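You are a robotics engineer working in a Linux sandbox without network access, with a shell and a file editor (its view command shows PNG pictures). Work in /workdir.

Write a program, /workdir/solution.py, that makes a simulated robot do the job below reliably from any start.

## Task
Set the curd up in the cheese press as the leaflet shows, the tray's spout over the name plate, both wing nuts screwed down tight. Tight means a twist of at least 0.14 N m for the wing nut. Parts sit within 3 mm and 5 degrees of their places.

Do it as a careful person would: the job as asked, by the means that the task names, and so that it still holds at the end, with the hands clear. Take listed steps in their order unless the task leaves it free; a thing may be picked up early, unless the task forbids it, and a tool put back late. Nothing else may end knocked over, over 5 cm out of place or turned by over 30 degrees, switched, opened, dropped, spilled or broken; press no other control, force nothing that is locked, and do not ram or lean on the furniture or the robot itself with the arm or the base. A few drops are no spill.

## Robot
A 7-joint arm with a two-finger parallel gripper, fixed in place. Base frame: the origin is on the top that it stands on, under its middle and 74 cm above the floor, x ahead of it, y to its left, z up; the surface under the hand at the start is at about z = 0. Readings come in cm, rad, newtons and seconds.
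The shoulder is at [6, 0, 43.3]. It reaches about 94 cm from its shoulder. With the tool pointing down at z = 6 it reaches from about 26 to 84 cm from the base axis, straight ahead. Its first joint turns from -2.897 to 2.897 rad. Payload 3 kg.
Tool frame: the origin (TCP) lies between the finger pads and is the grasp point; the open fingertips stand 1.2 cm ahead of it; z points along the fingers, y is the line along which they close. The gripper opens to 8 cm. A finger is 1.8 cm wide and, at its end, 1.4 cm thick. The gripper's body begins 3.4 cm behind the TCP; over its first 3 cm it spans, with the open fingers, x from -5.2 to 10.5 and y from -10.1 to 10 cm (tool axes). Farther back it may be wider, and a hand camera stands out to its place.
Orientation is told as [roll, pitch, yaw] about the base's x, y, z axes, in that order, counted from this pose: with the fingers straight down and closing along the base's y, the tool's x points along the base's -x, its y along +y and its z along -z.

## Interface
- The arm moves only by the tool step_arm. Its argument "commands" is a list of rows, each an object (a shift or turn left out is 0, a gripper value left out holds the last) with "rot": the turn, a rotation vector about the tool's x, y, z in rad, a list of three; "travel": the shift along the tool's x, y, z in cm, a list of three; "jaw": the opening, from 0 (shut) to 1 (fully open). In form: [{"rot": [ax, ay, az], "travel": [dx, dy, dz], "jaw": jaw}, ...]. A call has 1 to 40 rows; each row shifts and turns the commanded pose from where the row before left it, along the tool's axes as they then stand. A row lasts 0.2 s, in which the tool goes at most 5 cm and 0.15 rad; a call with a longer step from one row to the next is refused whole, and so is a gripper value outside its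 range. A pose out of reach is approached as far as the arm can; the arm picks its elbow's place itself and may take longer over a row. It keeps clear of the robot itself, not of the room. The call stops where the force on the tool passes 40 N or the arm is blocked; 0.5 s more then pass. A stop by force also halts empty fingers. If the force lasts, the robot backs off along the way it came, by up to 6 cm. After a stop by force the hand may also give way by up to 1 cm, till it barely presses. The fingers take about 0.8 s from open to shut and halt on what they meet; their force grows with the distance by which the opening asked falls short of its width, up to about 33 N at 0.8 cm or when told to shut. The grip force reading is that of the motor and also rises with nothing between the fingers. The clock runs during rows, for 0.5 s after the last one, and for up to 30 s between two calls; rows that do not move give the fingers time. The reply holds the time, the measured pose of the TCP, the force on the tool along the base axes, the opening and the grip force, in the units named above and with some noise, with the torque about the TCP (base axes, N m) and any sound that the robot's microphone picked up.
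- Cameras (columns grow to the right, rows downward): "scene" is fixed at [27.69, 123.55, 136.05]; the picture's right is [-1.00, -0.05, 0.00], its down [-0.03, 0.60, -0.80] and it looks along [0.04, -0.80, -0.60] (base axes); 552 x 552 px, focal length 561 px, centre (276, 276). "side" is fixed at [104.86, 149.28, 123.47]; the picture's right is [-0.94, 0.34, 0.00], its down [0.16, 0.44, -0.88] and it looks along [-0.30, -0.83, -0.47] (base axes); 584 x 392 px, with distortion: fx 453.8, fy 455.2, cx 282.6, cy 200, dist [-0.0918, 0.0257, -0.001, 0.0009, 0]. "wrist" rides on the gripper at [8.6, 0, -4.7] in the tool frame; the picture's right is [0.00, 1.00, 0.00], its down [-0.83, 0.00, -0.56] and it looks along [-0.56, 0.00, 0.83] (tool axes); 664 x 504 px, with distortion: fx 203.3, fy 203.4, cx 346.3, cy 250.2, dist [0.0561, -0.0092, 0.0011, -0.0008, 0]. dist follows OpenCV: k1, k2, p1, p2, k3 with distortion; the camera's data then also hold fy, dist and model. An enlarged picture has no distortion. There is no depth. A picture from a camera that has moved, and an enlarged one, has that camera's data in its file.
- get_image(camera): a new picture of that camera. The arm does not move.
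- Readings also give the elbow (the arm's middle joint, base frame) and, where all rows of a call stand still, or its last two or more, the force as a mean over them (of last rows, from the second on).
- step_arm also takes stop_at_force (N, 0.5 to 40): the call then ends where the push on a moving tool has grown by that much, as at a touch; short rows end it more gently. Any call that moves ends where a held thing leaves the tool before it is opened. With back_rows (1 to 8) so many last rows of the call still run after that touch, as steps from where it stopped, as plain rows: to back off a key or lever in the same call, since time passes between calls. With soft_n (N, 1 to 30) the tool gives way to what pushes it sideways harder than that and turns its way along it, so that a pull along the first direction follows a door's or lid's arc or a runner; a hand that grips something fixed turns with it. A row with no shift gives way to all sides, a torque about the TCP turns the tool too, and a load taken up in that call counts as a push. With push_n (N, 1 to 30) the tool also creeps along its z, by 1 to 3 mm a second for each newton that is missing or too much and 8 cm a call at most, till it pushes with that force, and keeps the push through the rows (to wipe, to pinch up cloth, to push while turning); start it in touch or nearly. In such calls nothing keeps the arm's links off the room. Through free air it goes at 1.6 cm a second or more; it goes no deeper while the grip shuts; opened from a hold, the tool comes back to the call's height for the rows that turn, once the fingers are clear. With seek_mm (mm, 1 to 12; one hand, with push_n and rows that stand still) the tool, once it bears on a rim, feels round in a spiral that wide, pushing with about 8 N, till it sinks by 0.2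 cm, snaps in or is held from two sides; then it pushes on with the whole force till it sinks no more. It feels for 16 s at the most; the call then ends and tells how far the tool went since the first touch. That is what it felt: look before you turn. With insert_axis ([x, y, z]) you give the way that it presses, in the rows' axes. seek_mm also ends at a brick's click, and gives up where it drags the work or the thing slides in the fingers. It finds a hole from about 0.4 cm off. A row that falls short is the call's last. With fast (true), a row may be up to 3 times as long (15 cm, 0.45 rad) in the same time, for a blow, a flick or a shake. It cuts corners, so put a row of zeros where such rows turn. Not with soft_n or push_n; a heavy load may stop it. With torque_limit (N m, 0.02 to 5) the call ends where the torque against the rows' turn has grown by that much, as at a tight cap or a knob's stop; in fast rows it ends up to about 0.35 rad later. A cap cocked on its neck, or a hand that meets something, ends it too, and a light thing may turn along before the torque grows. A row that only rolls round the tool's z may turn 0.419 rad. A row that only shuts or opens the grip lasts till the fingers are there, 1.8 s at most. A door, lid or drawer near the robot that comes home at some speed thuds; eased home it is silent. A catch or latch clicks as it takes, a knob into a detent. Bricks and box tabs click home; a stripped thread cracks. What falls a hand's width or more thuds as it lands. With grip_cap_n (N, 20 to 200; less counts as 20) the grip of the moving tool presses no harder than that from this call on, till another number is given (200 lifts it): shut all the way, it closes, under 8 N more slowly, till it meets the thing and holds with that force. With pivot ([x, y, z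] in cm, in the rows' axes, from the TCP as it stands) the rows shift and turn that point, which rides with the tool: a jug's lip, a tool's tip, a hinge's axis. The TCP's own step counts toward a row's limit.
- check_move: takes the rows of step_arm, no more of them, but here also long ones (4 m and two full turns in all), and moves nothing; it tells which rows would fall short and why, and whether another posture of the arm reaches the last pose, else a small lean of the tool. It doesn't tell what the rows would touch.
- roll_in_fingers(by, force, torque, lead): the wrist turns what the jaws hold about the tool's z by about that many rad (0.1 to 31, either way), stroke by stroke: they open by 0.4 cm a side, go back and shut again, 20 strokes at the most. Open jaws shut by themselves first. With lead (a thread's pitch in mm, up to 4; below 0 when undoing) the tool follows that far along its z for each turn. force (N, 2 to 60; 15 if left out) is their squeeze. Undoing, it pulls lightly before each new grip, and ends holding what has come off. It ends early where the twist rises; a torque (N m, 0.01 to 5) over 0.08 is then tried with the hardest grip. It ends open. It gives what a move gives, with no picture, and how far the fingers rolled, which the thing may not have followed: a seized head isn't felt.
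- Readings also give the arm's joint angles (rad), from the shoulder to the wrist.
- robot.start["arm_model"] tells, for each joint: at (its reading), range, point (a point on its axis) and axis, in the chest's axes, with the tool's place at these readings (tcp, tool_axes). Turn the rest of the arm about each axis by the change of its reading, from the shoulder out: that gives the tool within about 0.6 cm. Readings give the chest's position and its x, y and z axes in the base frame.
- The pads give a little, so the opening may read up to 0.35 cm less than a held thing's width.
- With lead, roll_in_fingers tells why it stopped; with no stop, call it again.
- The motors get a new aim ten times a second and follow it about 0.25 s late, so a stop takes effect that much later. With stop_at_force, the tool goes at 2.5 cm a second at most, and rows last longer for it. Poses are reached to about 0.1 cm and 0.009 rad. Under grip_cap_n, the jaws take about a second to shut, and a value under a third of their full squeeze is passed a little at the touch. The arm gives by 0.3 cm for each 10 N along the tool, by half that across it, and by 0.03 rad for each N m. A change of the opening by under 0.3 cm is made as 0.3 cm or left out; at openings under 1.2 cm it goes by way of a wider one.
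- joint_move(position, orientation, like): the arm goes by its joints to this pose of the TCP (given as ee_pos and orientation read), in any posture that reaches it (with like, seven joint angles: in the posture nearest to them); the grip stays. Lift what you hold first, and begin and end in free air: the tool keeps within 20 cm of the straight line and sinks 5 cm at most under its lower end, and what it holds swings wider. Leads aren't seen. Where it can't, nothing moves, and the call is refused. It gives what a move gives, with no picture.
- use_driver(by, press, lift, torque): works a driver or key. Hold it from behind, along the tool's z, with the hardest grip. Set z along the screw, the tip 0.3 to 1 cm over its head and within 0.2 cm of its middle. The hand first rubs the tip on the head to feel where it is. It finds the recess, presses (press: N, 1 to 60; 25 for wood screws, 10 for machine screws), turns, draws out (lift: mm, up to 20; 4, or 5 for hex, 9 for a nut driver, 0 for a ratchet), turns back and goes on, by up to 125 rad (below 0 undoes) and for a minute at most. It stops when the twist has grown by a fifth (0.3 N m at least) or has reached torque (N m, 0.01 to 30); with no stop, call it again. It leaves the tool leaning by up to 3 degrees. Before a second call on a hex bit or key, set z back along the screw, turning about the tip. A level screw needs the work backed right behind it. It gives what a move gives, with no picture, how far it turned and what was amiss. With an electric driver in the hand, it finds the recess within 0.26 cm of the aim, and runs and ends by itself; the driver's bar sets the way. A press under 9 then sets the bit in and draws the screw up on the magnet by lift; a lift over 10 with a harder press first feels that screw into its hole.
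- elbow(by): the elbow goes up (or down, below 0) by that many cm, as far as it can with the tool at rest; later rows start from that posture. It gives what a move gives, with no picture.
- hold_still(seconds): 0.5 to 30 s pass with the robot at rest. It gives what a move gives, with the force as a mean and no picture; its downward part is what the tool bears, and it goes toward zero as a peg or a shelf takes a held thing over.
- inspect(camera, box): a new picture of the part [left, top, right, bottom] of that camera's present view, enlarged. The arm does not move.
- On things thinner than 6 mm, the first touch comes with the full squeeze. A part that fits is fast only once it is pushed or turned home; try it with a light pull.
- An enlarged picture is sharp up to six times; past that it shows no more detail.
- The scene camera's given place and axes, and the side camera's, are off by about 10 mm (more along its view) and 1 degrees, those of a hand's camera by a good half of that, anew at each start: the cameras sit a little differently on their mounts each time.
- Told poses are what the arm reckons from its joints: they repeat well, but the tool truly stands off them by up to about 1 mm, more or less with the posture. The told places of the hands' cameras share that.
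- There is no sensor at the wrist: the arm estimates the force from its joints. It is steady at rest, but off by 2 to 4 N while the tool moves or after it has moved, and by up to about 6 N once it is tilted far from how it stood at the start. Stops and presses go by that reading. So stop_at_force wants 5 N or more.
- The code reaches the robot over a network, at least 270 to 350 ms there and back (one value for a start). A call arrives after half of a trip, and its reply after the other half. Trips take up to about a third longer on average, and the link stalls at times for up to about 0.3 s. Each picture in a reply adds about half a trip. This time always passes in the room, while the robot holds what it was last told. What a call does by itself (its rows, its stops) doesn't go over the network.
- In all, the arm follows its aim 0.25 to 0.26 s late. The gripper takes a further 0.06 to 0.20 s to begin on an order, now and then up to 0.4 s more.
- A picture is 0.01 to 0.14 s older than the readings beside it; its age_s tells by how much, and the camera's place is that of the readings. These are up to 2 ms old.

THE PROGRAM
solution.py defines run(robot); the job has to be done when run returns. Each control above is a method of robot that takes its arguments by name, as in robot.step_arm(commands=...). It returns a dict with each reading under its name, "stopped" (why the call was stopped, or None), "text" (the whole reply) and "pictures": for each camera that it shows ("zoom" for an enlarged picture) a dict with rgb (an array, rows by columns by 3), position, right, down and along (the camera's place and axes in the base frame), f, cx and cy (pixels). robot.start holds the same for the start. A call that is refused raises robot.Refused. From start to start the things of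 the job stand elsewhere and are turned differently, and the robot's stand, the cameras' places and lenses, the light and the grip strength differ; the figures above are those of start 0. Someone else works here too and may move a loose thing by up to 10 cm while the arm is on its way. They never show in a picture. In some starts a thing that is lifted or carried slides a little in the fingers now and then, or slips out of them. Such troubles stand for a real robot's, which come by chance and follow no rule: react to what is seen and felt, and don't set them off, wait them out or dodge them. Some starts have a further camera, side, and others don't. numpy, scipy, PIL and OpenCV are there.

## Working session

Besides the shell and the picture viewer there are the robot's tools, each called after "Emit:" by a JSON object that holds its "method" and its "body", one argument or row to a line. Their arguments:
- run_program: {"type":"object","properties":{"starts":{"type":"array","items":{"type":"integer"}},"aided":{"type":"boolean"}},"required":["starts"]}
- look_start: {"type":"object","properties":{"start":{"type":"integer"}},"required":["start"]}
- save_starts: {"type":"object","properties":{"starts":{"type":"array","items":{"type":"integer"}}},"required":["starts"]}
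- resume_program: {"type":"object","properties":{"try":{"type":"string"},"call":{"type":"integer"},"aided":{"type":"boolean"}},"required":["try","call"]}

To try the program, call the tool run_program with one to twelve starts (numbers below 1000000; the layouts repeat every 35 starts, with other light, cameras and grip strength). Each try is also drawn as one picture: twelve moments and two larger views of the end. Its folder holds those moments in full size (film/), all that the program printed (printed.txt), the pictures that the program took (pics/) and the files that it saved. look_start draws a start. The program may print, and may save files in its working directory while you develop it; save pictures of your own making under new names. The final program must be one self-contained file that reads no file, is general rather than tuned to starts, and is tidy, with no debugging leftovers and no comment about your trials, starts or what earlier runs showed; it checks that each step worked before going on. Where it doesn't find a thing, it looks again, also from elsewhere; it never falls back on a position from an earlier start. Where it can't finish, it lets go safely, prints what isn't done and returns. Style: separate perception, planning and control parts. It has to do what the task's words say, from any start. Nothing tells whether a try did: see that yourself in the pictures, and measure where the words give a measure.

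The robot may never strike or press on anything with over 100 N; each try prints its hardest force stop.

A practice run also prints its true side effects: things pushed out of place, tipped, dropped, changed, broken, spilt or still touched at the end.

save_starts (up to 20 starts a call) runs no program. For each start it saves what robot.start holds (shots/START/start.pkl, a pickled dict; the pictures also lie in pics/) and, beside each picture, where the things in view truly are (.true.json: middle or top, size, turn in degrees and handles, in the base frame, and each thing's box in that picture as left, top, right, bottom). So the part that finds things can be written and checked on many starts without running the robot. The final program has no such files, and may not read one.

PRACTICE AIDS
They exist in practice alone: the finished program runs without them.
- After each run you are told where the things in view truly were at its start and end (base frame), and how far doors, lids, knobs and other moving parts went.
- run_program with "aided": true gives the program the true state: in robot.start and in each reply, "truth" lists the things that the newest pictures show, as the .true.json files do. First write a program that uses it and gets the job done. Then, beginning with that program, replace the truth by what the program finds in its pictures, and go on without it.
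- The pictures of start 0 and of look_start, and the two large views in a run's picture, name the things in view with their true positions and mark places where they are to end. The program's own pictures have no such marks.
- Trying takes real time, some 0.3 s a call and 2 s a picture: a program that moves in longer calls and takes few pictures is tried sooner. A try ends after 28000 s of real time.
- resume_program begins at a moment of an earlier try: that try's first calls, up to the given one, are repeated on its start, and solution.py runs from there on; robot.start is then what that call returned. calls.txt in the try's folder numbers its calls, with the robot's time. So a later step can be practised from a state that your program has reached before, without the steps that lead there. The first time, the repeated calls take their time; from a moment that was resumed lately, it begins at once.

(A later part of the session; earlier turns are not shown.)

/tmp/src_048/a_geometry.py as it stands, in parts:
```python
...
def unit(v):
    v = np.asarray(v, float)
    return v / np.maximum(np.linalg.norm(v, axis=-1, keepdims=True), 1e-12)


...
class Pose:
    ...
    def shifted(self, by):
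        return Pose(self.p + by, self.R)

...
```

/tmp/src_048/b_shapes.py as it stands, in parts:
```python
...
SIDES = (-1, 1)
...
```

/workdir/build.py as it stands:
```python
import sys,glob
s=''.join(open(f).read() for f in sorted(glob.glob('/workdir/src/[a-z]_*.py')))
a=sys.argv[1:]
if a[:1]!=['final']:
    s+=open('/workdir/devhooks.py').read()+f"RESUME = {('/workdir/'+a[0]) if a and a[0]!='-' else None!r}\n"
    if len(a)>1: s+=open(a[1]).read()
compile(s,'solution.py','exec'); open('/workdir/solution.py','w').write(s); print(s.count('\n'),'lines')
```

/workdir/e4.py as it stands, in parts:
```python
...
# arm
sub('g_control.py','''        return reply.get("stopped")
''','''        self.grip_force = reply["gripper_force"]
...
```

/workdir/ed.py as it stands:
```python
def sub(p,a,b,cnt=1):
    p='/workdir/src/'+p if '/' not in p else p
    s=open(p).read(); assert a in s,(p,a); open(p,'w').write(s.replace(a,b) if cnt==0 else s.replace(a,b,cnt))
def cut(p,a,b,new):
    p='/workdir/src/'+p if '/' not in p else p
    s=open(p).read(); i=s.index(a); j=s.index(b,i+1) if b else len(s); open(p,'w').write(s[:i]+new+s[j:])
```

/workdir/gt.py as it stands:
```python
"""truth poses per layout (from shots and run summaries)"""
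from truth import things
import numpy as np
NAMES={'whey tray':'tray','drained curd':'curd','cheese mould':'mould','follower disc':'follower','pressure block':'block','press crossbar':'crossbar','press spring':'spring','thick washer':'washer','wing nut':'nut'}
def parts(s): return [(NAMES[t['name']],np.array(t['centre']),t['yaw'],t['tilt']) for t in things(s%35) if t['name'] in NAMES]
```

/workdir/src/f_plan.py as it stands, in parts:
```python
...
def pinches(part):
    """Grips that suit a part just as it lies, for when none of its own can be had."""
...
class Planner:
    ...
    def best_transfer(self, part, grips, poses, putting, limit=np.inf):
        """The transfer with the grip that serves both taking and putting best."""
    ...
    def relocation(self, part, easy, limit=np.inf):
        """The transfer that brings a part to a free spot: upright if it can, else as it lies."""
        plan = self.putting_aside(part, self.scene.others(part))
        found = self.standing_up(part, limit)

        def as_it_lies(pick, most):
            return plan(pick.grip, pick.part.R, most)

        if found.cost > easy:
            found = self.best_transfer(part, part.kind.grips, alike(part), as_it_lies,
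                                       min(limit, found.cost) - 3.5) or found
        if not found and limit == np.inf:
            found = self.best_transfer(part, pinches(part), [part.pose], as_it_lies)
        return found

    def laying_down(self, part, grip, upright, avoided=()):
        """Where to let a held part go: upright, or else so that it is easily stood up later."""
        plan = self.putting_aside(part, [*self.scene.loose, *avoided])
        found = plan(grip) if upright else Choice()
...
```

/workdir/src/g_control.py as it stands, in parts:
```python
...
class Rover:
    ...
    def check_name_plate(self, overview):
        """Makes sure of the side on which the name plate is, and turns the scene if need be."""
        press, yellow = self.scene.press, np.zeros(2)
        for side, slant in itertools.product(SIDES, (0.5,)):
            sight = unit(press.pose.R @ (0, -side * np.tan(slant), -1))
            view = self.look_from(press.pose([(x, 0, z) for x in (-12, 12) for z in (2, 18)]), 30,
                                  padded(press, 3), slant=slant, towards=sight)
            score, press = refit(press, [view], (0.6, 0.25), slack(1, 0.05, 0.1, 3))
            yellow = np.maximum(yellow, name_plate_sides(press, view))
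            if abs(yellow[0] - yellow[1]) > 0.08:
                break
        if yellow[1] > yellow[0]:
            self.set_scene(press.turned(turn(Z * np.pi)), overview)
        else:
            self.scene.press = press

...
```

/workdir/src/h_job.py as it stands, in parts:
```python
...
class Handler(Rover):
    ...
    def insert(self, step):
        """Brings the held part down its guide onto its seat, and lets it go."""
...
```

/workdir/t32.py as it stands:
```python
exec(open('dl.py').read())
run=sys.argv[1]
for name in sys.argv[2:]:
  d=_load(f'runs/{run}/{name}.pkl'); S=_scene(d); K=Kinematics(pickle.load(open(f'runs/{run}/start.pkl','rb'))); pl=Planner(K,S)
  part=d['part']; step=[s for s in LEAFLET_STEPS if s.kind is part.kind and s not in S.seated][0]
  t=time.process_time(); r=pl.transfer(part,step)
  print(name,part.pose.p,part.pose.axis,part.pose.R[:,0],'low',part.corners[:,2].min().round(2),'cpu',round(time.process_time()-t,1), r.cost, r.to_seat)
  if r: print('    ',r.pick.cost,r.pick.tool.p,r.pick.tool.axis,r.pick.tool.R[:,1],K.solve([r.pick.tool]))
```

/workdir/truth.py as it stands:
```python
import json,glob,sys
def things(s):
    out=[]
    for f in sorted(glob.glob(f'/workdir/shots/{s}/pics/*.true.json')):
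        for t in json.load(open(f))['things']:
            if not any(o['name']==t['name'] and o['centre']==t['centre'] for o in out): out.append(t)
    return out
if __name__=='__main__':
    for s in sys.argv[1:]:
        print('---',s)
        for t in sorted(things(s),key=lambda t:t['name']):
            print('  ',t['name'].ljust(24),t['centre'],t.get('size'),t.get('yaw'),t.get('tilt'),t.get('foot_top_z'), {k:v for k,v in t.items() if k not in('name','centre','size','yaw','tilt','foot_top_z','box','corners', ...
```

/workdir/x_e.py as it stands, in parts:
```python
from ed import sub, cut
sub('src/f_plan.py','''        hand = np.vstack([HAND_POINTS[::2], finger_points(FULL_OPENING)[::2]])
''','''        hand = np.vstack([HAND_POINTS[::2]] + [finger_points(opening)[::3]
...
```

```bash
cd /workdir; cat > /tmp/e1.py <<'E'
import sys; sys.path.insert(0,'/workdir')
from ed import *
sub('f_plan.py','''        if not found and limit == np.inf:
            found = self.best_transfer(part, pinches(part), [part.pose], as_it_lies)
        return found
''','''        if not found and limit == np.inf:
            grips = pinches(part)
            for higher in (0, 0.08, 0.16):
                found = found or self.best_transfer(part, grips, [part.pose.shifted(higher * Z)],
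                                                    as_it_lies)
        return found
''')
sub('g_control.py','''        for side, slant in itertools.product(SIDES, (0.5,)):
            sight = unit(press.pose.R @ (0, -side * np.tan(slant), -1))
''','''        slant = 0.5
        for side in SIDES:
            sight = unit(press.pose.R @ (0, -side * np.tan(slant), -1))
''')
E
python3 /tmp/e1.py; OMP_NUM_THREADS=1 python3 t32.py 050_start160 exam_580 exam_613 exam_646 exam_682 exam_715 ; cat t10.py | head -40
```

```text
exam_580 [14.49 19.2   0.73] [ 0.9  -0.16  0.4 ] [0.15 0.99 0.06] low -0.02 cpu 8.5 3.9720812440407203 False
     3.9072734864974814 [16.12 18.97  2.68] [-0.42 -0.   -0.91] [0. 1. 0.] (array([[ 0.82,  0.65,  0.22,  2.71,  1.45,  0.24, -0.45]]), array([0.5]))
exam_613 [14.47 19.22  0.72] [ 0.9  -0.16  0.4 ] [0.15 0.99 0.06] low -0.04 cpu 8.7 4.18810354331442 False
     4.123298594125146 [16.09 18.99  2.67] [-0.42  0.   -0.91] [ 0.  1. -0.] (array([[ 0.82,  0.65,  0.22,  2.71,  1.45,  0.24, -0.45]]), array([0.51]))
exam_646 [14.5  19.23  0.74] [ 0.9  -0.17  0.4 ] [0.15 0.99 0.07] low -0.02 cpu 8.5 7.524572488600586 False
     7.459749188502393 [15.63 18.99  2.58] [-0.42  0.   -0.91] [ 0.  1. -0.] (array([[ 0.81,  0.65,  0.24,  2.71,  1.47,  0.22, -0.47]]), array([0.58]))
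exam_682 [14.45 19.24  0.68] [ 0.91 -0.16  0.39] [0.16 0.99 0.03] low -0.08 cpu 8.8 5.835894526311104 False
     5.771052152838449 [16.08 19.01  2.62] [-0.42  0.   -0.91] [-0.  1.  0.] (array([[ 0.81,  0.65,  0.23,  2.71,  1.45,  0.23, -0.45]]), array([0.54]))
exam_715 [14.47 19.22  0.72] [ 0.9  -0.16  0.4 ] [0.15 0.99 0.05] low -0.04 cpu 9.1 4.109160067966229 False
     4.044322093323939 [16.1  18.99  2.67] [-0.42  0.   -0.91] [-0.  1.  0.] (array([[ 0.82,  0.65,  0.22,  2.71,  1.45,  0.24, -0.45]]), array([0.51]))
# offline planning on the truth of all layouts
from dv import *
from truth import things
W=pickle.load(open('worlds.pkl','rb'))
K={s.kind.name:s.kind for s in LEAFLET_STEPS}
from gt import NAMES
def world(s,sign):
    T=things(s); bed=[t for t in T if t['name']=='cheese press bed']
    if not bed: return None
    B=Pose([*bed[0]['centre'][:2],0],turn(Z*bed[0]['yaw']*DEG)); S=Scene(Body(PRESS,B))
    w=W.get(s) or W[2]; P0=Pose(*w['press']); S.leaflets=[Body(LEAFLET,B@P0.inv()@Pose(*w['leaf']))]
    if s in W: S.cloth.heights[:]=w['cloth']
    S.update()
    for t in T:
        if t['name'] not in NAMES: continue
        kind=[k for n,k in K.items() if NAMES[t['name']] in n][0]; c=np.array(t['centre']); tl=t['tilt']*DEG; R=turn(Z*t['yaw']*DEG); l=B.local(c)
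        out=B.R@unit([np.sign(l[0])*(abs(l[0])>31),np.sign(l[1]+2)*(abs(l[1]+2)>13),0])
        if kind is NUT_KIND:
            a=[R@turn(X*tl*g) for g in (sign,-sign)]
            R=a[0] if abs(t['tilt']-90)<8 or not tl else max(a,key=lambda r:(r[:,2]@out)*np.sign(t['tilt']-90))
        elif t['tilt']>60: R=R@turn(X*tl)
        elif kind is CROSSBAR_KIND: R=max([R@turn(X*tl*g) for g in SIDES],key=lambda r:r[:,2]@out)
        elif tl: R=turn(np.cross(Z,out)*tl)@R
        p=Part(kind,Pose(c-R@kind.shape.middle,R)); p=laid_flat(p,S.ground) if t['tilt'] in(0,90) and laid_flat(p,S.ground) else p
        S.loose.append(p)
    if sum(p.kind is WASHER_KIND for p in S.loose)<2:
        S.loose=[p for p in S.loose if p.kind is not WASHER_KIND]+[Part(WASHER_KIND,B@Pose([x,1,2])) for x in(17,24)]
    return S
def apply(S,part,r):
    S.loose.remove(part)
    if r.to_seat: return None
    p=Part(part.kind,r.put.part)
    if angle(p.pose.axis,Z)<40*DEG: p=p.turned(swing(p.pose.axis,Z)); p=p.placed(p.pose.shifted(Z*(1.2-p.pose.p[2])))
    else: p=p.turned(swing(p.pose.axis,unit(p.pose.axis*(1,1,0)))); p=laid_flat(p,S.ground) or p
    S.loose.append(p); return p
if __name__=='__main__':
  for s in map(int,sys.argv[2:]):
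    S=world(s,int(sys.argv[1]))
    if not S: continue
    pl=Planner(Kinematics(pickle.load(open(f'shots/{s}/start.pkl','rb'))),S); o=''; t00=time.time()
```

```bash
cd /workdir; (OMP_NUM_THREADS=1 python3 t10.py 1 $(seq 0 17) > /tmp/t10a.txt 2>&1 &) ; OMP_NUM_THREADS=1 timeout 560 python3 t10.py 1 $(seq 18 34) > /tmp/t10b.txt 2>&1; sleep 5; cat /tmp/t10a.txt /tmp/t10b.txt | cut -c1-250
```

```text
0  win(0.8+0.5)[6s]P>6 win(0.5+0.2)[6s]>0 25s
2  blo(2.8+0.8) win(0.8+1.0)[8s]P>18 win(4.4+0.7)[5s]>90(1.7+1.7)[7s]P>24 34s
3  win(0.8+1.0)[5s]P>18 win(2.3+0.6)>90(1.0+1.7)[6s]P>24 27s
4  fol(0.3+3.2) win(3.7+0.6)[6s]>90(0.7+1.0)[7s]P>12 win(0.8+0.5)[6s]P>6 33s
5  win(0.7+0.8)[5s]P>12 win(0.6+0.2)>0 22s
6  win(1.2+0.3)>90(0.8+0.4)[5s]P>6 win(0.8+0.5)[5s]P>12 27s
7  cro(3.5+0.1)>0 spr(5.4+0.2) win(1.0+0.2)[7s]P>6 win(0.8+0.6)[6s]P>12 27s
8  win(3.5+0.1)[9s]P>108(0.9+0.2)[9s]P>6 win(2.6+0.6)[5s]>90(0.9+0.5)[10s]P>12 49s
9  cro(4.6+0.2)>5 win(2.5+2.8)P>24 win(3.9+0.2) 19s
11  win(0.9+0.4)[6s]P>6 win(5.0+0.9)>90(1.1+1.7)[6s]P>24 28s
12  cro(5.4+0.2)>5 win(0.9+0.2)[7s]P>6 win(4.5+0.7)[5s]>90(1.7+1.7)[7s]P>24 36s
13  win(0.8+1.0)[8s]P>18 win(6.3+0.9)[4s]>90(0.9+1.7)[6s]P>24 34s
14  fol(0.1+1.3)[5s] cro(6.6+0.2)>5 was(3.2+1.1) win(1.9+0.3)[7s]>90(1.5+1.3)[5s]P>18 win(2.3+0.6)[6s]>90(0.8+0.6)[8s]P>12(1.3+5.0) 52s
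18  cro(6.5+0.2)>5 win(2.3+0.6)>90(0.9+0.5)[9s]P>12 win(0.6+0.1)[6s]>0 31s
19  win(0.6+0.3)>90(0.8+0.9)[6s]P>12 win(3.6+0.1)[10s]P>94(0.9+0.3)[6s]P>6 36s
20  fol(0.1+1.3)[5s] cro(4.1+0.2)>5 was(3.2+1.1) win(5.0+0.1)[6s]P>66(0.8+0.4)[6s]P>6 win(0.5+0.1)[5s]>0(1.6+4.6) 45s
21  win(0.7+0.9)P>12(7.6+0.2) win(0.5+0.1)>0 22s
23  cro(3.9+0.5) win(0.8+0.3)>90(0.8+1.0)[7s]P>12 win(4.8+0.2) 21s
24  win(2.0+0.4)>90(0.9+0.5)[9s]P>12 win(0.5+0.1)[5s]>0 34s
25  cro(3.6+0.2)>5 win(4.0+0.1)[9s]P>80(0.8+0.5)[8s]P>6 win(0.4+0.1)>0 37s
26  win(5.1+0.7)>90(0.8+1.7)[7s]P>24 win(3.9+0.2) 23s
28  win(0.9+0.5)[5s]P>6 win(0.6+0.2)[5s]>0 22s
29  cro(3.3+0.2)>5 win(0.8+0.4)[5s]P>6 win(0.5+0.1)>0 23s
30  win(0.9+0.4)[6s]P>6 win(0.8+0.7)[6s]P>12 25s
31  win(0.8+0.3)[4s]P>6 win(4.8+0.2) 18s
32  win(0.8+0.4)[6s]P>6 win(2.7+0.6)>90(1.1+0.5)[8s]P>12 28s
33  tra(0.5+0.6)[4s] fol(0.5+3.3) win(0.9+0.3)[5s]P>6 19s
34  win(1.2+0.3)>90(0.9+0.5)[8s]P>12 win(0.6+0.2)[6s]>0 30s
```

```bash
cd /workdir; sleep 45; tail -4 /tmp/t10a.txt | cut -c1-200; python3 build.py; OMP_NUM_THREADS=1 timeout 520 python3 mock.py runs/010_start6/survey_41.pkl 6 2>&1 | tail -5; grep -E "CRASH|Setback" /tmp/mock/log.txt | head
```

```text
13  win(0.8+1.0)[8s]P>18 win(6.3+0.9)[4s]>90(0.9+1.7)[6s]P>24 34s
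14  fol(0.1+1.3)[5s] cro(6.6+0.2)>5 was(3.2+1.1) win(1.9+0.3)[7s]>90(1.5+1.3)[5s]P>18 win(2.3+0.6)[6s]>90(0.8+0.6)[8s]P>12(1.3+5.0) 52s
15  win(3.2+0.1)[7s]P>122(0.8+1.0)[7s]P>18 win(2.4+0.6)[5s]>90(0.7+1.0)[7s]P>18 40s
16  cro(2.6+0.4)>9 win(1.9+0.2)[8s]>90(0.7+0.5)[5s]P>12 win(0.8+0.5)[5s]P>12 29s
3203 lines
```

```bash
cd /workdir; tail -5 /tmp/mock/log.txt | cut -c1-200; ls -la /tmp/mock/log.txt; tail -2 /tmp/t10a.txt | cut -c1-200; ps aux | grep -c "t10.py"
```

```text
[614|791]      STOP torque [34.01, 50.04, 19.48] [0, 0, 0]
[615|791]    stroke -1 z 17.50 True left 0 T/w/gf 0.0/5.2/0 0.8999999999999999/1.95/15
[619|794]   nut -1 z 17.50 d [ 0. -0.  0.] dyaw 0 sup 0.80 q [-2.3  -0.71 -2.83  1.7   2.8  -0.55  0.79]
[621|795] The press is set up, and both wing nuts are tight.
[624|796] END cpu 53
-rw-r--r-- 1 agent agent 8353 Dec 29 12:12 /tmp/mock/log.txt
15  win(3.2+0.1)[7s]P>122(0.8+1.0)[7s]P>18 win(2.4+0.6)[5s]>90(0.7+1.0)[7s]P>18 40s
16  cro(2.6+0.4)>9 win(1.9+0.2)[8s]>90(0.7+0.5)[5s]P>12 win(0.8+0.5)[5s]P>12 29s
2
```

```bash
cd /workdir; OMP_NUM_THREADS=1 python3 t10.py 1 17 2>&1 | tail -3 | cut -c1-200; tail -2 /tmp/t10a.txt | cut -c1-200
```

```text
Still running in the background as job /tmp/bash_jobs.1000/f5b2268a5cc6 (pid 8425).
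```

Emit:
{"method": "run_program", "body": {
  "starts": [131,189,195,34,39,95,105,106,107,108,109,110]
}}

```text
start 131: the program ran to its end; ended at 2163 s after 1034 calls; force stops 0; side effects: none; picture: runs/051_start131/film.png
truly, at the start (base frame, cm): whey tray middle [72.3, 14.7, 2.3], turned -135.0 degrees; drained curd middle [67.7, 29.1, 3.6], turned 71.0 degrees; cheese mould middle [61.3, 20.7, 4.5], turned -133.0 degrees; follower disc middle [60.7, 39.3, 2.6], turned -93.0 degrees; pressure block middle [41.5, -23.1, 2.6], turned -52.0 degrees; press crossbar middle [42.6, 18.0, 1.9], turned -155.0 degrees; press spring middle [61.6, -2.9, 2.6], turned 7.0 degrees; thick washer middle [42.1, -7.4, 2.3], turned -135.0 degrees; press spring middle [54.5, -10.4, 2.6], turned -96.0 degrees; thick washer middle [37.1, -12.4, 2.3], turned -135.0 degrees; wing nut middle [48.2, 13.2, 2.1], turned 44.0 degrees; wing nut middle [29.0, -7.1, 2.3], turned -135.0 degrees; cheese press bed middle [53.4, 5.3, 9.7], turned -135.0 degrees; grey dairy board middle [52.0, 6.7, 1.3], turned -135.0 degrees
truly, at the end (base frame, cm): whey tray middle [52.5, 6.1, 4.8], turned -135.0 degrees; drained curd middle [53.3, 5.3, 6.5], turned -117.0 degrees; cheese mould middle [53.3, 5.2, 7.4], turned 108.0 degrees; follower disc middle [53.4, 5.3, 10.5], turned -44.0 degrees; pressure block middle [53.4, 5.3, 11.3], turned -81.0 degrees; press crossbar middle [53.4, 5.2, 13.4], turned -135.0 degrees; press spring middle [47.5, -0.7, 15.5], turned 30.0 degrees; thick washer middle [47.4, -0.6, 17.1], turned 88.0 degrees; press spring middle [59.5, 11.3, 15.5], turned -54.0 degrees; thick washer middle [59.4, 11.3, 17.1], turned 122.0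 degrees; wing nut middle [47.4, -0.7, 18.5], turned 46.0 degrees; wing nut middle [59.4, 11.3, 18.5], turned 124.0 degrees; cheese press bed middle [53.4, 5.3, 9.7], turned -135.0 degrees; grey dairy board middle [52.0, 6.7, 1.3], turned -135.0 degrees; cheese press leaflet middle [93.2, 5.9, 13.3], turned -139.0 degrees

start 189: the program ran to its end; ended at 1615 s after 809 calls; force stops 0; side effects: none; picture: runs/051_start189/film.png
truly, at the start (base frame, cm): whey tray middle [40.8, 36.5, 2.3], turned -90.0 degrees; drained curd middle [43.2, 47.5, 3.6], turned 41.0 degrees; cheese mould middle [18.6, 34.3, 4.5], turned -96.0 degrees; follower disc middle [20.1, 52.1, 2.4], turned 81.0 degrees; pressure block middle [43.1, -11.4, 2.6], turned -52.0 degrees; press crossbar middle [17.7, 17.3, 1.9], turned -74.0 degrees; press spring middle [44.6, 3.9, 2.6], turned -57.0 degrees; thick washer middle [35.0, -0.5, 2.3], turned -90.0 degrees; press spring middle [29.7, -0.3, 2.6], turned -127.0 degrees; thick washer middle [35.0, -7.5, 2.3], turned -90.0 degrees; wing nut middle [33.7, -13.0, 2.1], turned -65.0 degrees; wing nut middle [27.0, -16.9, 2.1], turned -148.0 degrees; cheese press bed middle [34.0, 16.5, 9.7], turned -90.0 degrees; grey dairy board middle [32.0, 16.5, 1.3], turned -90.0 degrees; cheese press leaflet middle [64.2, 43.1, 13.3], turned -91.0 degrees; yellow t-shirt middle [60.8, 0.5, 3.2], its own corners (two of the hem, then the upper outer ends) [[54.7, 0.2, 0.2], [60.1, 0.7, 0.1], [64.2, -9.6, 0.1], [55.8, 8.3, 0.1]], the middle of its top edge [69.1, -0.4, 0.3], 19% lying open
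truly, at the end (base frame, cm): whey tray middle [32.9, 16.5, 4.8], turned -90.0 degrees; drained curd middle [33.9, 16.4, 6.5], turned 51.0 degrees; cheese mould middle [34.1, 16.6, 7.4], turned -111.0 degrees; follower disc middle [34.1, 16.5, 10.5], turned -146.0 degrees; pressure block middle [34.2, 16.5, 11.3], turned 5.0 degrees; press crossbar middle [34.0, 16.4, 13.4], turned -90.0 degrees; press spring middle [34.0, 8.0, 15.5], turned -81.0 degrees; thick washer middle [34.0, 8.0, 17.1], turned -8.0 degrees; press spring middle [34.0, 24.9, 15.5], turned -10.0 degrees; thick washer middle [34.1, 25.0, 17.1], turned -23.0 degrees; wing nut middle [34.0, 25.0, 18.5], turned -84.0 degrees; wing nut middle [34.0, 8.0, 18.5], turned 18.0 degrees; cheese press bed middle [34.0, 16.5, 9.7], turned -90.0 degrees; grey dairy board middle [32.0, 16.5, 1.3], turned -90.0 degrees; cheese press leaflet middle [64.2, 43.1, 13.3], turned -91.0 degrees

start 195: the program ran to its end; ended at 1771 s after 837 calls; force stops 0; side effects: cp curd broken; picture: runs/051_start195/film.png
truly, at the start (base frame, cm): whey tray middle [40.8, 36.5, 2.3], turned -90.0 degrees; drained curd middle [26.3, 35.3, 3.6], turned 52.0 degrees; cheese mould middle [14.8, 33.1, 4.3], turned -112.0 degrees; follower disc middle [16.5, 52.9, 2.2], turned -66.0 degrees; pressure block middle [44.7, -15.9, 2.6], turned -12.0 degrees; press crossbar middle [20.5, 16.5, 1.9], turned -90.0 degrees; press spring middle [44.9, 4.5, 2.6], turned -173.0 degrees; thick washer middle [35.0, -0.5, 2.3], turned -90.0 degrees; press spring middle [44.9, -0.7, 2.6], turned -48.0 degrees; thick washer middle [35.0, -7.5, 2.3], turned -90.0 degrees; wing nut middle [15.5, 19.1, 1.2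], turned 82.0 degrees; yellow t-shirt middle [60.8, 0.5, 3.2], its own corners (two of the hem, then the upper outer ends) [[54.7, 0.2, 0.2], [60.1, 0.8, 0.1], [64.2, -9.6, 0.1], [55.8, 8.3, 0.1]], the middle of its top edge [69.1, -0.4, 0.3], 19% lying open; folded green t-shirt middle [59.5, -32.0, 3.1], turned 91.0 degrees; cheese press bed middle [34.0, 16.5, 9.7], turned -90.0 degrees; folded blue t-shirt middle [58.5, -32.4, 1.0], turned 89.0 degrees; grey dairy board middle [32.0, 16.5, 1.3], turned -90.0 degrees
truly, at the end (base frame, cm): whey tray middle [32.7, 16.5, 4.8], turned -90.0 degrees; drained curd middle [34.0, 16.5, 6.5], turned 126.0 degrees; cheese mould middle [33.9, 16.5, 7.4], turned 158.0 degrees; follower disc middle [33.9, 16.4, 10.5], turned 63.0 degrees; pressure block middle [34.0, 16.5, 11.3], turned 61.0 degrees; press crossbar middle [34.0, 16.6, 13.4], turned 90.0 degrees; press spring middle [34.1, 7.9, 15.5], turned -93.0 degrees; thick washer middle [34.0, 8.0, 17.1], turned -8.0 degrees; press spring middle [34.0, 25.0, 15.5], turned 21.0 degrees; thick washer middle [34.0, 25.0, 17.1], turned -133.0 degrees; wing nut middle [34.0, 8.0, 18.5], turned -113.0 degrees; wing nut middle [34.0, 25.0, 18.5], turned 46.0 degrees; cheese press bed middle [34.0, 16.5, 9.7], turned -90.0 degrees; grey dairy board middle [32.0, 16.5, 1.3], turned -90.0 degrees; cheese press leaflet middle [62.8, 34.4, 13.3], turned -87.0 degrees

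start 34: the program ran to its end; ended at 1447 s after 721 calls; force stops 0; side effects: none; picture: runs/051_start34/film.png
truly, at the start (base frame, cm): whey tray middle [68.8, 25.3, 2.3], turned -135.0 degrees; drained curd middle [76.4, 35.9, 3.6], turned 64.0 degrees; cheese mould middle [56.6, 35.9, 4.5], turned -132.0 degrees; follower disc middle [66.7, 52.0, 1.6], turned 26.0 degrees; pressure block middle [39.9, -13.6, 2.6], turned 174.0 degrees; press crossbar middle [40.9, 30.8, 1.9], turned -13.0 degrees; press spring middle [46.0, -10.2, 1.4], turned 18.0 degrees; thick washer middle [38.5, 3.2, 2.3], turned -135.0 degrees; press spring middle [62.8, 14.6, 2.6], turned 42.0 degrees; thick washer middle [33.6, -1.8, 2.3], turned -135.0 degrees; wing nut middle [33.6, 8.1, 2.1], turned 9.0 degrees; wing nut middle [25.5, 3.5, 2.3], turned -135.0 degrees; cheese press bed middle [49.8, 15.9, 9.7], turned -135.0 degrees; grey dairy board middle [48.4, 17.3, 1.3], turned -135.0 degrees; yellow t-shirt middle [57.5, -14.4, 3.2], its own corners (two of the hem, then the upper outer ends) [[53.0, -10.3, 0.2], [57.2, -13.7, 0.1], [52.8, -23.9, 0.1], [59.4, -5.3, 0.1]], the middle of its top edge [62.7, -20.9, 0.3], 19% lying open; cheese press leaflet middle [82.5, 6.6, 13.3], turned -138.0 degrees
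truly, at the end (base frame, cm): whey tray middle [49.0, 16.7, 4.8], turned -135.0 degrees; drained curd middle [49.6, 15.9, 6.5], turned -120.0 degrees; cheese mould middle [49.9, 15.9, 7.4], turned -160.0 degrees; follower disc middle [50.0, 16.0, 10.5], turned 177.0 degrees; pressure block middle [50.1, 16.0, 11.3], turned -154.0 degrees; press crossbar middle [49.9, 16.0, 13.4], turned -135.0 degrees; press spring middle [43.9, 10.0, 15.5], turned 88.0 degrees; thick washer middle [43.9, 9.9, 17.1], turned 127.0 degrees; press spring middle [55.9, 22.0, 15.5], turned 88.0 degrees; thick washer middle [55.9, 22.0, 17.1], turned -165.0 degrees; wing nut middle [55.9, 21.9, 18.5], turned -46.0 degrees; wing nut middle [43.8, 9.9, 18.5], turned -45.0 degrees; cheese press bed middle [49.9, 15.9, 9.7], turned -135.0 degrees; grey dairy board middle [48.4, 17.3, 1.3], turned -135.0 degrees; cheese press leaflet middle [82.5, 6.6, 13.3], turned -138.0 degrees

start 39: the program ran to its end; ended at 1482 s after 701 calls; force stops 0; side effects: none; picture: runs/051_start39/film.png
truly, at the start (base frame, cm): whey tray middle [72.3, 21.7, 2.3], turned -135.0 degrees; drained curd middle [50.6, 26.4, 3.6], turned 34.0 degrees; cheese mould middle [77.3, 33.2, 4.5], turned 64.0 degrees; follower disc middle [69.5, 45.6, 2.6], turned 40.0 degrees; pressure block middle [46.2, -12.9, 2.6], turned 180.0 degrees; press crossbar middle [36.7, 21.6, 1.9], turned 163.0 degrees; press spring middle [38.3, 0.7, 2.6], turned -150.0 degrees; thick washer middle [42.1, -0.3, 2.3], turned -135.0 degrees; press spring middle [64.3, 0.7, 1.4], turned 51.0 degrees; thick washer middle [37.1, -5.3, 2.3], turned -135.0 degrees; wing nut middle [31.3, -6.6, 2.0], turned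 -95.0 degrees; wing nut middle [25.3, -4.3, 2.0], turned 74.0 degrees; cheese press bed middle [53.4, 12.4, 9.7], turned -135.0 degrees; yellow t-shirt middle [61.0, -17.9, 3.2], its own corners (two of the hem, then the upper outer ends) [[56.5, -13.8, 0.2], [60.7, -17.2, 0.1], [56.3, -27.4, 0.1], [63.0, -8.8, 0.1]], the middle of its top edge [66.3, -24.4, 0.3], 19% lying open; grey dairy board middle [52.0, 13.8, 1.3], turned -135.0 degrees
truly, at the end (base frame, cm): whey tray middle [52.6, 13.2, 4.8], turned -135.0 degrees; drained curd middle [53.5, 12.4, 6.5], turned -67.0 degrees; cheese mould middle [53.4, 12.4, 7.4], turned -119.0 degrees; follower disc middle [53.4, 12.4, 10.5], turned -170.0 degrees; pressure block middle [53.4, 12.3, 11.3], turned -30.0 degrees; press crossbar middle [53.4, 12.3, 13.4], turned -135.0 degrees; press spring middle [59.5, 18.4, 15.5], turned -132.0 degrees; thick washer middle [59.4, 18.4, 17.1], turned -7.0 degrees; press spring middle [47.3, 6.4, 15.5], turned 48.0 degrees; thick washer middle [47.4, 6.4, 17.1], turned -175.0 degrees; wing nut middle [47.4, 6.4, 18.5], turned -134.0 degrees; wing nut middle [59.4, 18.4, 18.5], turned 135.0 degrees; cheese press bed middle [53.4, 12.4, 9.7], turned -135.0 degrees; grey dairy board middle [52.0, 13.8, 1.3], turned -135.0 degrees; cheese press leaflet middle [90.4, 11.7, 13.3], turned -135.0 degrees

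start 95: the program ran to its end; ended at 1545 s after 759 calls; force stops 0; side effects: none; picture: runs/051_start95/film.png
truly, at the start (base frame, cm): whey tray middle [65.3, 7.6, 2.3], turned -135.0 degrees; drained curd middle [72.3, 14.9, 3.6], turned 25.0 degrees; cheese mould middle [52.7, 20.4, 4.5], turned 38.0 degrees; follower disc middle [56.6, 35.2, 2.6], turned -97.0 degrees; pressure block middle [30.1, -31.2, 2.6], turned 7.0 degrees; press crossbar middle [36.8, 7.8, 1.9], turned -135.0 degrees; press spring middle [53.4, -7.6, 2.6], turned 44.0 degrees; thick washer middle [35.0, -14.5, 2.3], turned -135.0 degrees; press spring middle [50.1, -15.6, 2.6], turned -138.0 degrees; thick washer middle [30.1, -19.4, 2.3], turned -135.0 degrees; wing nut middle [26.9, 5.5, 1.0], turned 0.0 degrees; wing nut middle [21.9, -14.1, 2.3], turned -135.0 degrees; yellow t-shirt middle [53.9, -32.0, 3.2], its own corners (two of the hem, then the upper outer ends) [[49.5, -27.9, 0.2], [53.6, -31.3, 0.1], [49.2, -41.5, 0.1], [55.9, -23.0, 0.1]], the middle of its top edge [59.2, -38.6, 0.3], 19% lying open; cheese press bed middle [46.3, -1.8, 9.7], turned -135.0 degrees; grey dairy board middle [44.9, -0.3, 1.3], turned -135.0 degrees; cheese press leaflet middle [76.3, -9.5, 13.3], turned -132.0 degrees
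truly, at the end (base frame, cm): whey tray middle [45.5, -0.9, 4.8], turned -135.0 degrees; drained curd middle [46.3, -1.8, 6.5], turned 136.0 degrees; cheese mould middle [46.4, -1.6, 7.4], turned 108.0 degrees; follower disc middle [46.4, -1.7, 10.5], turned 130.0 degrees; pressure block middle [46.5, -1.7, 11.3], turned 65.0 degrees; press crossbar middle [46.3, -1.7, 13.4], turned 45.0 degrees; press spring middle [52.3, 4.3, 15.5], turned 152.0 degrees; thick washer middle [52.3, 4.3, 17.1], turned 143.0 degrees; press spring middle [40.3, -7.8, 15.5], turned -145.0 degrees; thick washer middle [40.3, -7.8, 17.1], turned 172.0 degrees; wing nut middle [40.3, -7.8, 18.5], turned 45.0 degrees; wing nut middle [52.3, 4.3, 18.5], turned -121.0 degrees; cheese press bed middle [46.3, -1.7, 9.7], turned -135.0 degrees; grey dairy board middle [44.9, -0.3, 1.3], turned -135.0 degrees; cheese press leaflet middle [76.3, -9.5, 13.3], turned -132.0 degrees

start 105: the program ran to its end; ended at 1422 s after 671 calls; force stops 0; side effects: none; picture: runs/051_start105/film.png
truly, at the start (base frame, cm): whey tray middle [68.8, 11.1, 2.3], turned -135.0 degrees; drained curd middle [76.2, 19.5, 3.6], turned -150.0 degrees; cheese mould middle [50.8, 20.9, 4.5], turned 159.0 degrees; follower disc middle [58.8, 37.9, 2.5], turned -91.0 degrees; pressure block middle [59.8, -13.0, 1.4], turned -163.0 degrees; press crossbar middle [37.5, 12.7, 1.9], turned -82.0 degrees; press spring middle [43.4, -12.7, 2.6], turned -99.0 degrees; thick washer middle [38.5, -11.0, 2.3], turned -135.0 degrees; press spring middle [44.0, -22.1, 2.6], turned -79.0 degrees; thick washer middle [33.6, -15.9, 2.3], turned -135.0 degrees; wing nut middle [22.3, -17.3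, 2.1], turned 25.0 degrees; wing nut middle [25.5, -10.6, 2.3], turned -135.0 degrees; cheese press bed middle [49.9, 1.8, 9.7], turned -135.0 degrees; grey dairy board middle [48.4, 3.2, 1.3], turned -135.0 degrees
truly, at the end (base frame, cm): whey tray middle [49.1, 2.6, 4.8], turned -135.0 degrees; drained curd middle [49.9, 1.7, 6.5], turned -48.0 degrees; cheese mould middle [49.9, 1.7, 7.4], turned 19.0 degrees; follower disc middle [50.0, 1.8, 10.5], turned -33.0 degrees; pressure block middle [50.0, 1.8, 11.3], turned -57.0 degrees; press crossbar middle [49.8, 1.7, 13.4], turned -135.0 degrees; press spring middle [43.8, -4.3, 15.5], turned -130.0 degrees; thick washer middle [43.9, -4.2, 17.1], turned 97.0 degrees; press spring middle [55.9, 7.8, 15.5], turned 38.0 degrees; thick washer middle [55.9, 7.8, 17.1], turned 179.0 degrees; wing nut middle [55.9, 7.8, 18.5], turned -134.0 degrees; wing nut middle [43.8, -4.2, 18.5], turned 45.0 degrees; cheese press bed middle [49.8, 1.8, 9.7], turned -135.0 degrees; grey dairy board middle [48.4, 3.2, 1.3], turned -135.0 degrees; cheese press leaflet middle [86.8, 2.8, 13.3], turned -135.0 degrees

start 106: the program ran to its end; ended at 1760 s after 870 calls; force stops 0; side effects: none; picture: runs/051_start106/film.png
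truly, at the start (base frame, cm): whey tray middle [72.3, 21.7, 2.3], turned -135.0 degrees; drained curd middle [78.6, 30.5, 3.6], turned -142.0 degrees; cheese mould middle [58.7, 32.5, 4.5], turned -135.0 degrees; follower disc middle [68.4, 49.7, 2.2], turned -72.0 degrees; pressure block middle [42.6, -15.1, 2.6], turned 154.0 degrees; press crossbar middle [46.1, 32.0, 1.8], turned -59.0 degrees; press spring middle [46.2, -1.4, 2.6], turned 14.0 degrees; thick washer middle [42.1, -0.3, 2.3], turned -135.0 degrees; press spring middle [34.9, 0.0, 2.6], turned 98.0 degrees; thick washer middle [37.1, -5.3, 2.3], turned -135.0 degrees; wing nut middle [29.6, 15.5, 1.2], turned 163.0 degrees; wing nut middle [26.5, -3.6, 2.1], turned -156.0 degrees; cheese press bed middle [53.4, 12.4, 9.7], turned -135.0 degrees; grey dairy board middle [52.0, 13.8, 1.3], turned -135.0 degrees
truly, at the end (base frame, cm): whey tray middle [52.5, 13.3, 4.8], turned -135.0 degrees; drained curd middle [53.6, 12.2, 6.5], turned 153.0 degrees; cheese mould middle [53.5, 12.3, 7.4], turned -139.0 degrees; follower disc middle [53.4, 12.3, 10.5], turned 79.0 degrees; pressure block middle [53.5, 12.3, 11.3], turned 130.0 degrees; press crossbar middle [53.4, 12.3, 13.4], turned -135.0 degrees; press spring middle [59.5, 18.3, 15.5], turned 3.0 degrees; thick washer middle [59.5, 18.4, 17.1], turned 133.0 degrees; press spring middle [47.4, 6.3, 15.5], turned 35.0 degrees; thick washer middle [47.4, 6.4, 17.1], turned -176.0 degrees; wing nut middle [59.4, 18.4, 18.5], turned -29.0 degrees; wing nut middle [47.4, 6.4, 18.5], turned -45.0 degrees; cheese press bed middle [53.4, 12.4, 9.7], turned -135.0 degrees; grey dairy board middle [52.0, 13.8, 1.3], turned -135.0 degrees; cheese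 press leaflet middle [84.4, 4.7, 13.3], turned -138.0 degrees

start 107: the program ran to its end; ended at 1501 s after 728 calls; force stops 0; side effects: none; picture: runs/051_start107/film.png
truly, at the start (base frame, cm): whey tray middle [68.8, 11.1, 2.3], turned -135.0 degrees; drained curd middle [71.2, 25.4, 3.6], turned -125.0 degrees; cheese mould middle [57.8, 18.0, 4.5], turned -24.0 degrees; follower disc middle [50.7, 33.7, 1.6], turned -121.0 degrees; pressure block middle [46.2, -26.6, 1.8], turned 58.0 degrees; press crossbar middle [36.6, 12.7, 1.9], turned 25.0 degrees; press spring middle [48.5, -12.7, 2.6], turned 145.0 degrees; thick washer middle [38.5, -11.0, 2.3], turned -135.0 degrees; press spring middle [58.5, -2.2, 2.6], turned 144.0 degrees; thick washer middle [33.6, -15.9, 2.3], turned -135.0 degrees; wing nut middle [27.8, -11.8, 2.1], turned 32.0 degrees; wing nut middle [21.1, -16.8, 2.1], turned -127.0 degrees; yellow t-shirt middle [57.5, -28.5, 3.2], its own corners (two of the hem, then the upper outer ends) [[53.0, -24.4, 0.2], [57.2, -27.8, 0.1], [52.8, -38.0, 0.1], [59.4, -19.4, 0.1]], the middle of its top edge [62.7, -35.0, 0.3], 19% lying open; cheese press bed middle [49.9, 1.8, 9.7], turned -135.0 degrees; grey dairy board middle [48.4, 3.2, 1.3], turned -135.0 degrees; folded green t-shirt middle [33.6, -50.6, 3.1], turned 46.0 degrees
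truly, at the end (base frame, cm): whey tray middle [49.0, 2.7, 4.8], turned -135.0 degrees; drained curd middle [50.0, 1.8, 6.5], turned 1.0 degrees; cheese mould middle [49.8, 1.9, 7.4], turned -43.0 degrees; follower disc middle [49.8, 1.8, 10.5], turned 132.0 degrees; pressure block middle [49.8, 1.9, 11.3], turned -63.0 degrees; press crossbar middle [49.9, 1.8, 13.4], turned 45.0 degrees; press spring middle [55.9, 7.8, 15.5], turned -158.0 degrees; thick washer middle [43.8, -4.2, 17.1], turned 144.0 degrees; press spring middle [43.8, -4.2, 15.5], turned 123.0 degrees; thick washer middle [56.0, 7.8, 17.1], turned -177.0 degrees; wing nut middle [43.8, -4.2, 18.5], turned -43.0 degrees; wing nut middle [55.9, 7.8, 18.5], turned -44.0 degrees; cheese press bed middle [49.9, 1.8, 9.7], turned -135.0 degrees; grey dairy board middle [48.4, 3.2, 1.3], turned -135.0 degrees; cheese press leaflet middle [87.4, -2.5, 13.3], turned -135.0 degrees

start 108: the program ran to its end; ended at 1539 s after 788 calls; force stops 0; side effects: none; picture: runs/051_start108/film.png
truly, at the start (base frame, cm): whey tray middle [30.8, 66.5, 2.3], turned -90.0 degrees; drained curd middle [25.6, 77.1, 3.6], turned 42.0 degrees; cheese mould middle [6.6, 62.8, 4.5], turned 90.0 degrees; follower disc middle [3.2, 72.8, 2.2], turned 53.0 degrees; pressure block middle [35.4, 15.8, 2.6], turned -19.0 degrees; press crossbar middle [7.2, 44.5, 1.9], turned 100.0 degrees; press spring middle [35.4, 49.1, 2.6], turned -40.0 degrees; thick washer middle [25.0, 29.5, 2.3], turned -90.0 degrees; press spring middle [28.6, 31.5, 2.6], turned -147.0 degrees; wing nut middle [18.0, 61.4, 2.1], turned -147.0 degrees; wing nut middle [17.1, 21.7, 2.1], turned -166.0 degrees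; yellow t-shirt middle [50.8, 30.5, 3.2], its own corners (two of the hem, then the upper outer ends) [[44.7, 30.2, 0.2], [50.1, 30.7, 0.1], [54.2, 20.4, 0.1], [45.8, 38.3, 0.1]], the middle of its top edge [59.1, 29.6, 0.3], 19% lying open; cheese press bed middle [24.0, 46.5, 9.7], turned -90.0 degrees; cheese press leaflet middle [50.9, 64.5, 13.3], turned -89.0 degrees; grey dairy board middle [22.0, 46.5, 1.3], turned -90.0 degrees; folded green t-shirt middle [49.5, -2.0, 3.1], turned 91.0 degrees
truly, at the end (base frame, cm): whey tray middle [22.9, 46.5, 4.8], turned -90.0 degrees; drained curd middle [24.0, 46.6, 6.5], turned 174.0 degrees; cheese mould middle [24.2, 46.6, 7.4], turned 146.0 degrees; follower disc middle [24.1, 46.5, 10.5], turned 93.0 degrees; pressure block middle [24.1, 46.5, 11.3], turned 2.0 degrees; press crossbar middle [24.0, 46.5, 13.4], turned 90.0 degrees; press spring middle [24.0, 55.0, 15.5], turned -27.0 degrees; thick washer middle [24.0, 38.1, 17.1], turned 62.0 degrees; press spring middle [24.0, 38.0, 15.5], turned -145.0 degrees; thick washer middle [24.1, 55.0, 17.1], turned -81.0 degrees; wing nut middle [24.0, 55.0, 18.5], turned -15.0 degrees; wing nut middle [24.0, 38.0, 18.5], turned -179.0 degrees; cheese press bed middle [24.0, 46.5, 9.7], turned -90.0 degrees; grey dairy board middle [22.0, 46.5, 1.3], turned -90.0 degrees; cheese press leaflet middle [50.9, 64.5, 13.3], turned -89.0 degrees

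start 109: the program ran to its end; ended at 1601 s after 785 calls; force stops 0; side effects: none; picture: runs/051_start109/film.png
truly, at the start (base frame, cm): whey tray middle [72.3, 21.7, 2.3], turned -135.0 degrees; drained curd middle [50.6, 26.4, 3.6], turned 34.0 degrees; cheese mould middle [77.3, 33.2, 4.5], turned 64.0 degrees; follower disc middle [69.5, 45.6, 2.6], turned 40.0 degrees; pressure block middle [46.2, -12.9, 2.6], turned 180.0 degrees; press crossbar middle [36.7, 21.6, 1.9], turned 163.0 degrees; press spring middle [38.3, 0.7, 2.6], turned -150.0 degrees; thick washer middle [42.1, -0.3, 2.3], turned -135.0 degrees; press spring middle [64.3, 0.7, 1.4], turned 51.0 degrees; thick washer middle [37.1, -5.3, 2.3], turned -135.0 degrees; wing nut middle [31.3, -6.6, 2.0], turned -95.0 degrees; wing nut middle [25.3, -4.3, 2.0], turned 74.0 degrees; cheese press bed middle [53.4, 12.4, 9.7], turned -135.0 degrees; grey dairy board middle [52.0, 13.8, 1.3], turned -135.0 degrees; yellow t-shirt middle [61.0, -17.9, 3.2], its own corners (two of the hem, then the upper outer ends) [[56.5, -13.8, 0.2], [60.7, -17.2, 0.1], [56.3, -27.4, 0.1], [63.0, -8.8, 0.1]], the middle of its top edge [66.3, -24.4, 0.3], 19% lying open
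truly, at the end (base frame, cm): whey tray middle [52.6, 13.1, 4.8], turned -135.0 degrees; drained curd middle [53.5, 12.4, 6.5], turned 103.0 degrees; cheese mould middle [53.4, 12.2, 7.4], turned -112.0 degrees; follower disc middle [53.5, 12.3, 10.5], turned -157.0 degrees; pressure block middle [53.5, 12.3, 11.3], turned -101.0 degrees; press crossbar middle [53.4, 12.4, 13.4], turned -135.0 degrees; press spring middle [47.4, 6.4, 15.5], turned -143.0 degrees; thick washer middle [47.4, 6.4, 17.1], turned 2.0 degrees; press spring middle [59.4, 18.4, 15.5], turned -136.0 degrees; thick washer middle [59.4, 18.3, 17.1], turned -49.0 degrees; wing nut middle [47.4, 6.4, 18.5], turned 36.0 degrees; wing nut middle [59.4, 18.4, 18.5], turned -136.0 degrees; cheese press bed middle [53.4, 12.4, 9.7], turned -135.0 degrees; grey dairy board middle [52.0, 13.8, 1.3], turned -135.0 degrees; cheese press leaflet middle [90.4, 11.7, 13.3], turned -135.0 degrees

start 110: the program ran to its end; ended at 1396 s after 695 calls; force stops 0; side effects: none; picture: runs/051_start110/film.png
truly, at the start (base frame, cm): whey tray middle [30.8, 66.5, 2.3], turned -90.0 degrees; drained curd middle [24.1, 76.7, 3.6], turned -76.0 degrees; cheese mould middle [16.9, 64.2, 4.5], turned -117.0 degrees; follower disc middle [5.4, 71.5, 2.7], turned -139.0 degrees; pressure block middle [42.3, 13.7, 1.4], turned 48.0 degrees; press crossbar middle [7.9, 42.4, 1.9], turned -77.0 degrees; press spring middle [34.2, 41.6, 2.6], turned 122.0 degrees; thick washer middle [25.0, 29.5, 2.3], turned -90.0 degrees; press spring middle [21.7, 30.1, 2.6], turned 84.0 degrees; thick washer middle [25.0, 22.5, 2.3], turned -90.0 degrees; wing nut middle [30.9, 21.2, 2.1],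 turned 169.0 degrees; wing nut middle [15.5, 20.5, 2.3], turned -90.0 degrees; cheese press bed middle [24.0, 46.5, 9.7], turned -90.0 degrees
truly, at the end (base frame, cm): whey tray middle [22.9, 46.5, 4.8], turned -90.0 degrees; drained curd middle [24.0, 46.6, 6.5], turned 60.0 degrees; cheese mould middle [24.0, 46.6, 7.4], turned -55.0 degrees; follower disc middle [24.1, 46.5, 10.5], turned -95.0 degrees; pressure block middle [24.1, 46.6, 11.3], turned 90.0 degrees; press crossbar middle [24.0, 46.4, 13.4], turned -90.0 degrees; press spring middle [24.0, 54.9, 15.5], turned -173.0 degrees; thick washer middle [23.9, 38.0, 17.1], turned 167.0 degrees; press spring middle [24.0, 38.0, 15.5], turned -156.0 degrees; thick washer middle [24.0, 54.9, 17.1], turned -180.0 degrees; wing nut middle [24.0, 38.0, 18.5], turned 178.0 degrees; wing nut middle [24.0, 55.0, 18.5], turned -106.0 degrees; cheese press bed middle [24.0, 46.5, 9.7], turned -90.0 degrees; grey dairy board middle [22.0, 46.5, 1.3], turned -90.0 degrees; cheese press leaflet middle [50.9, 67.9, 13.3], turned -92.0 degrees
```

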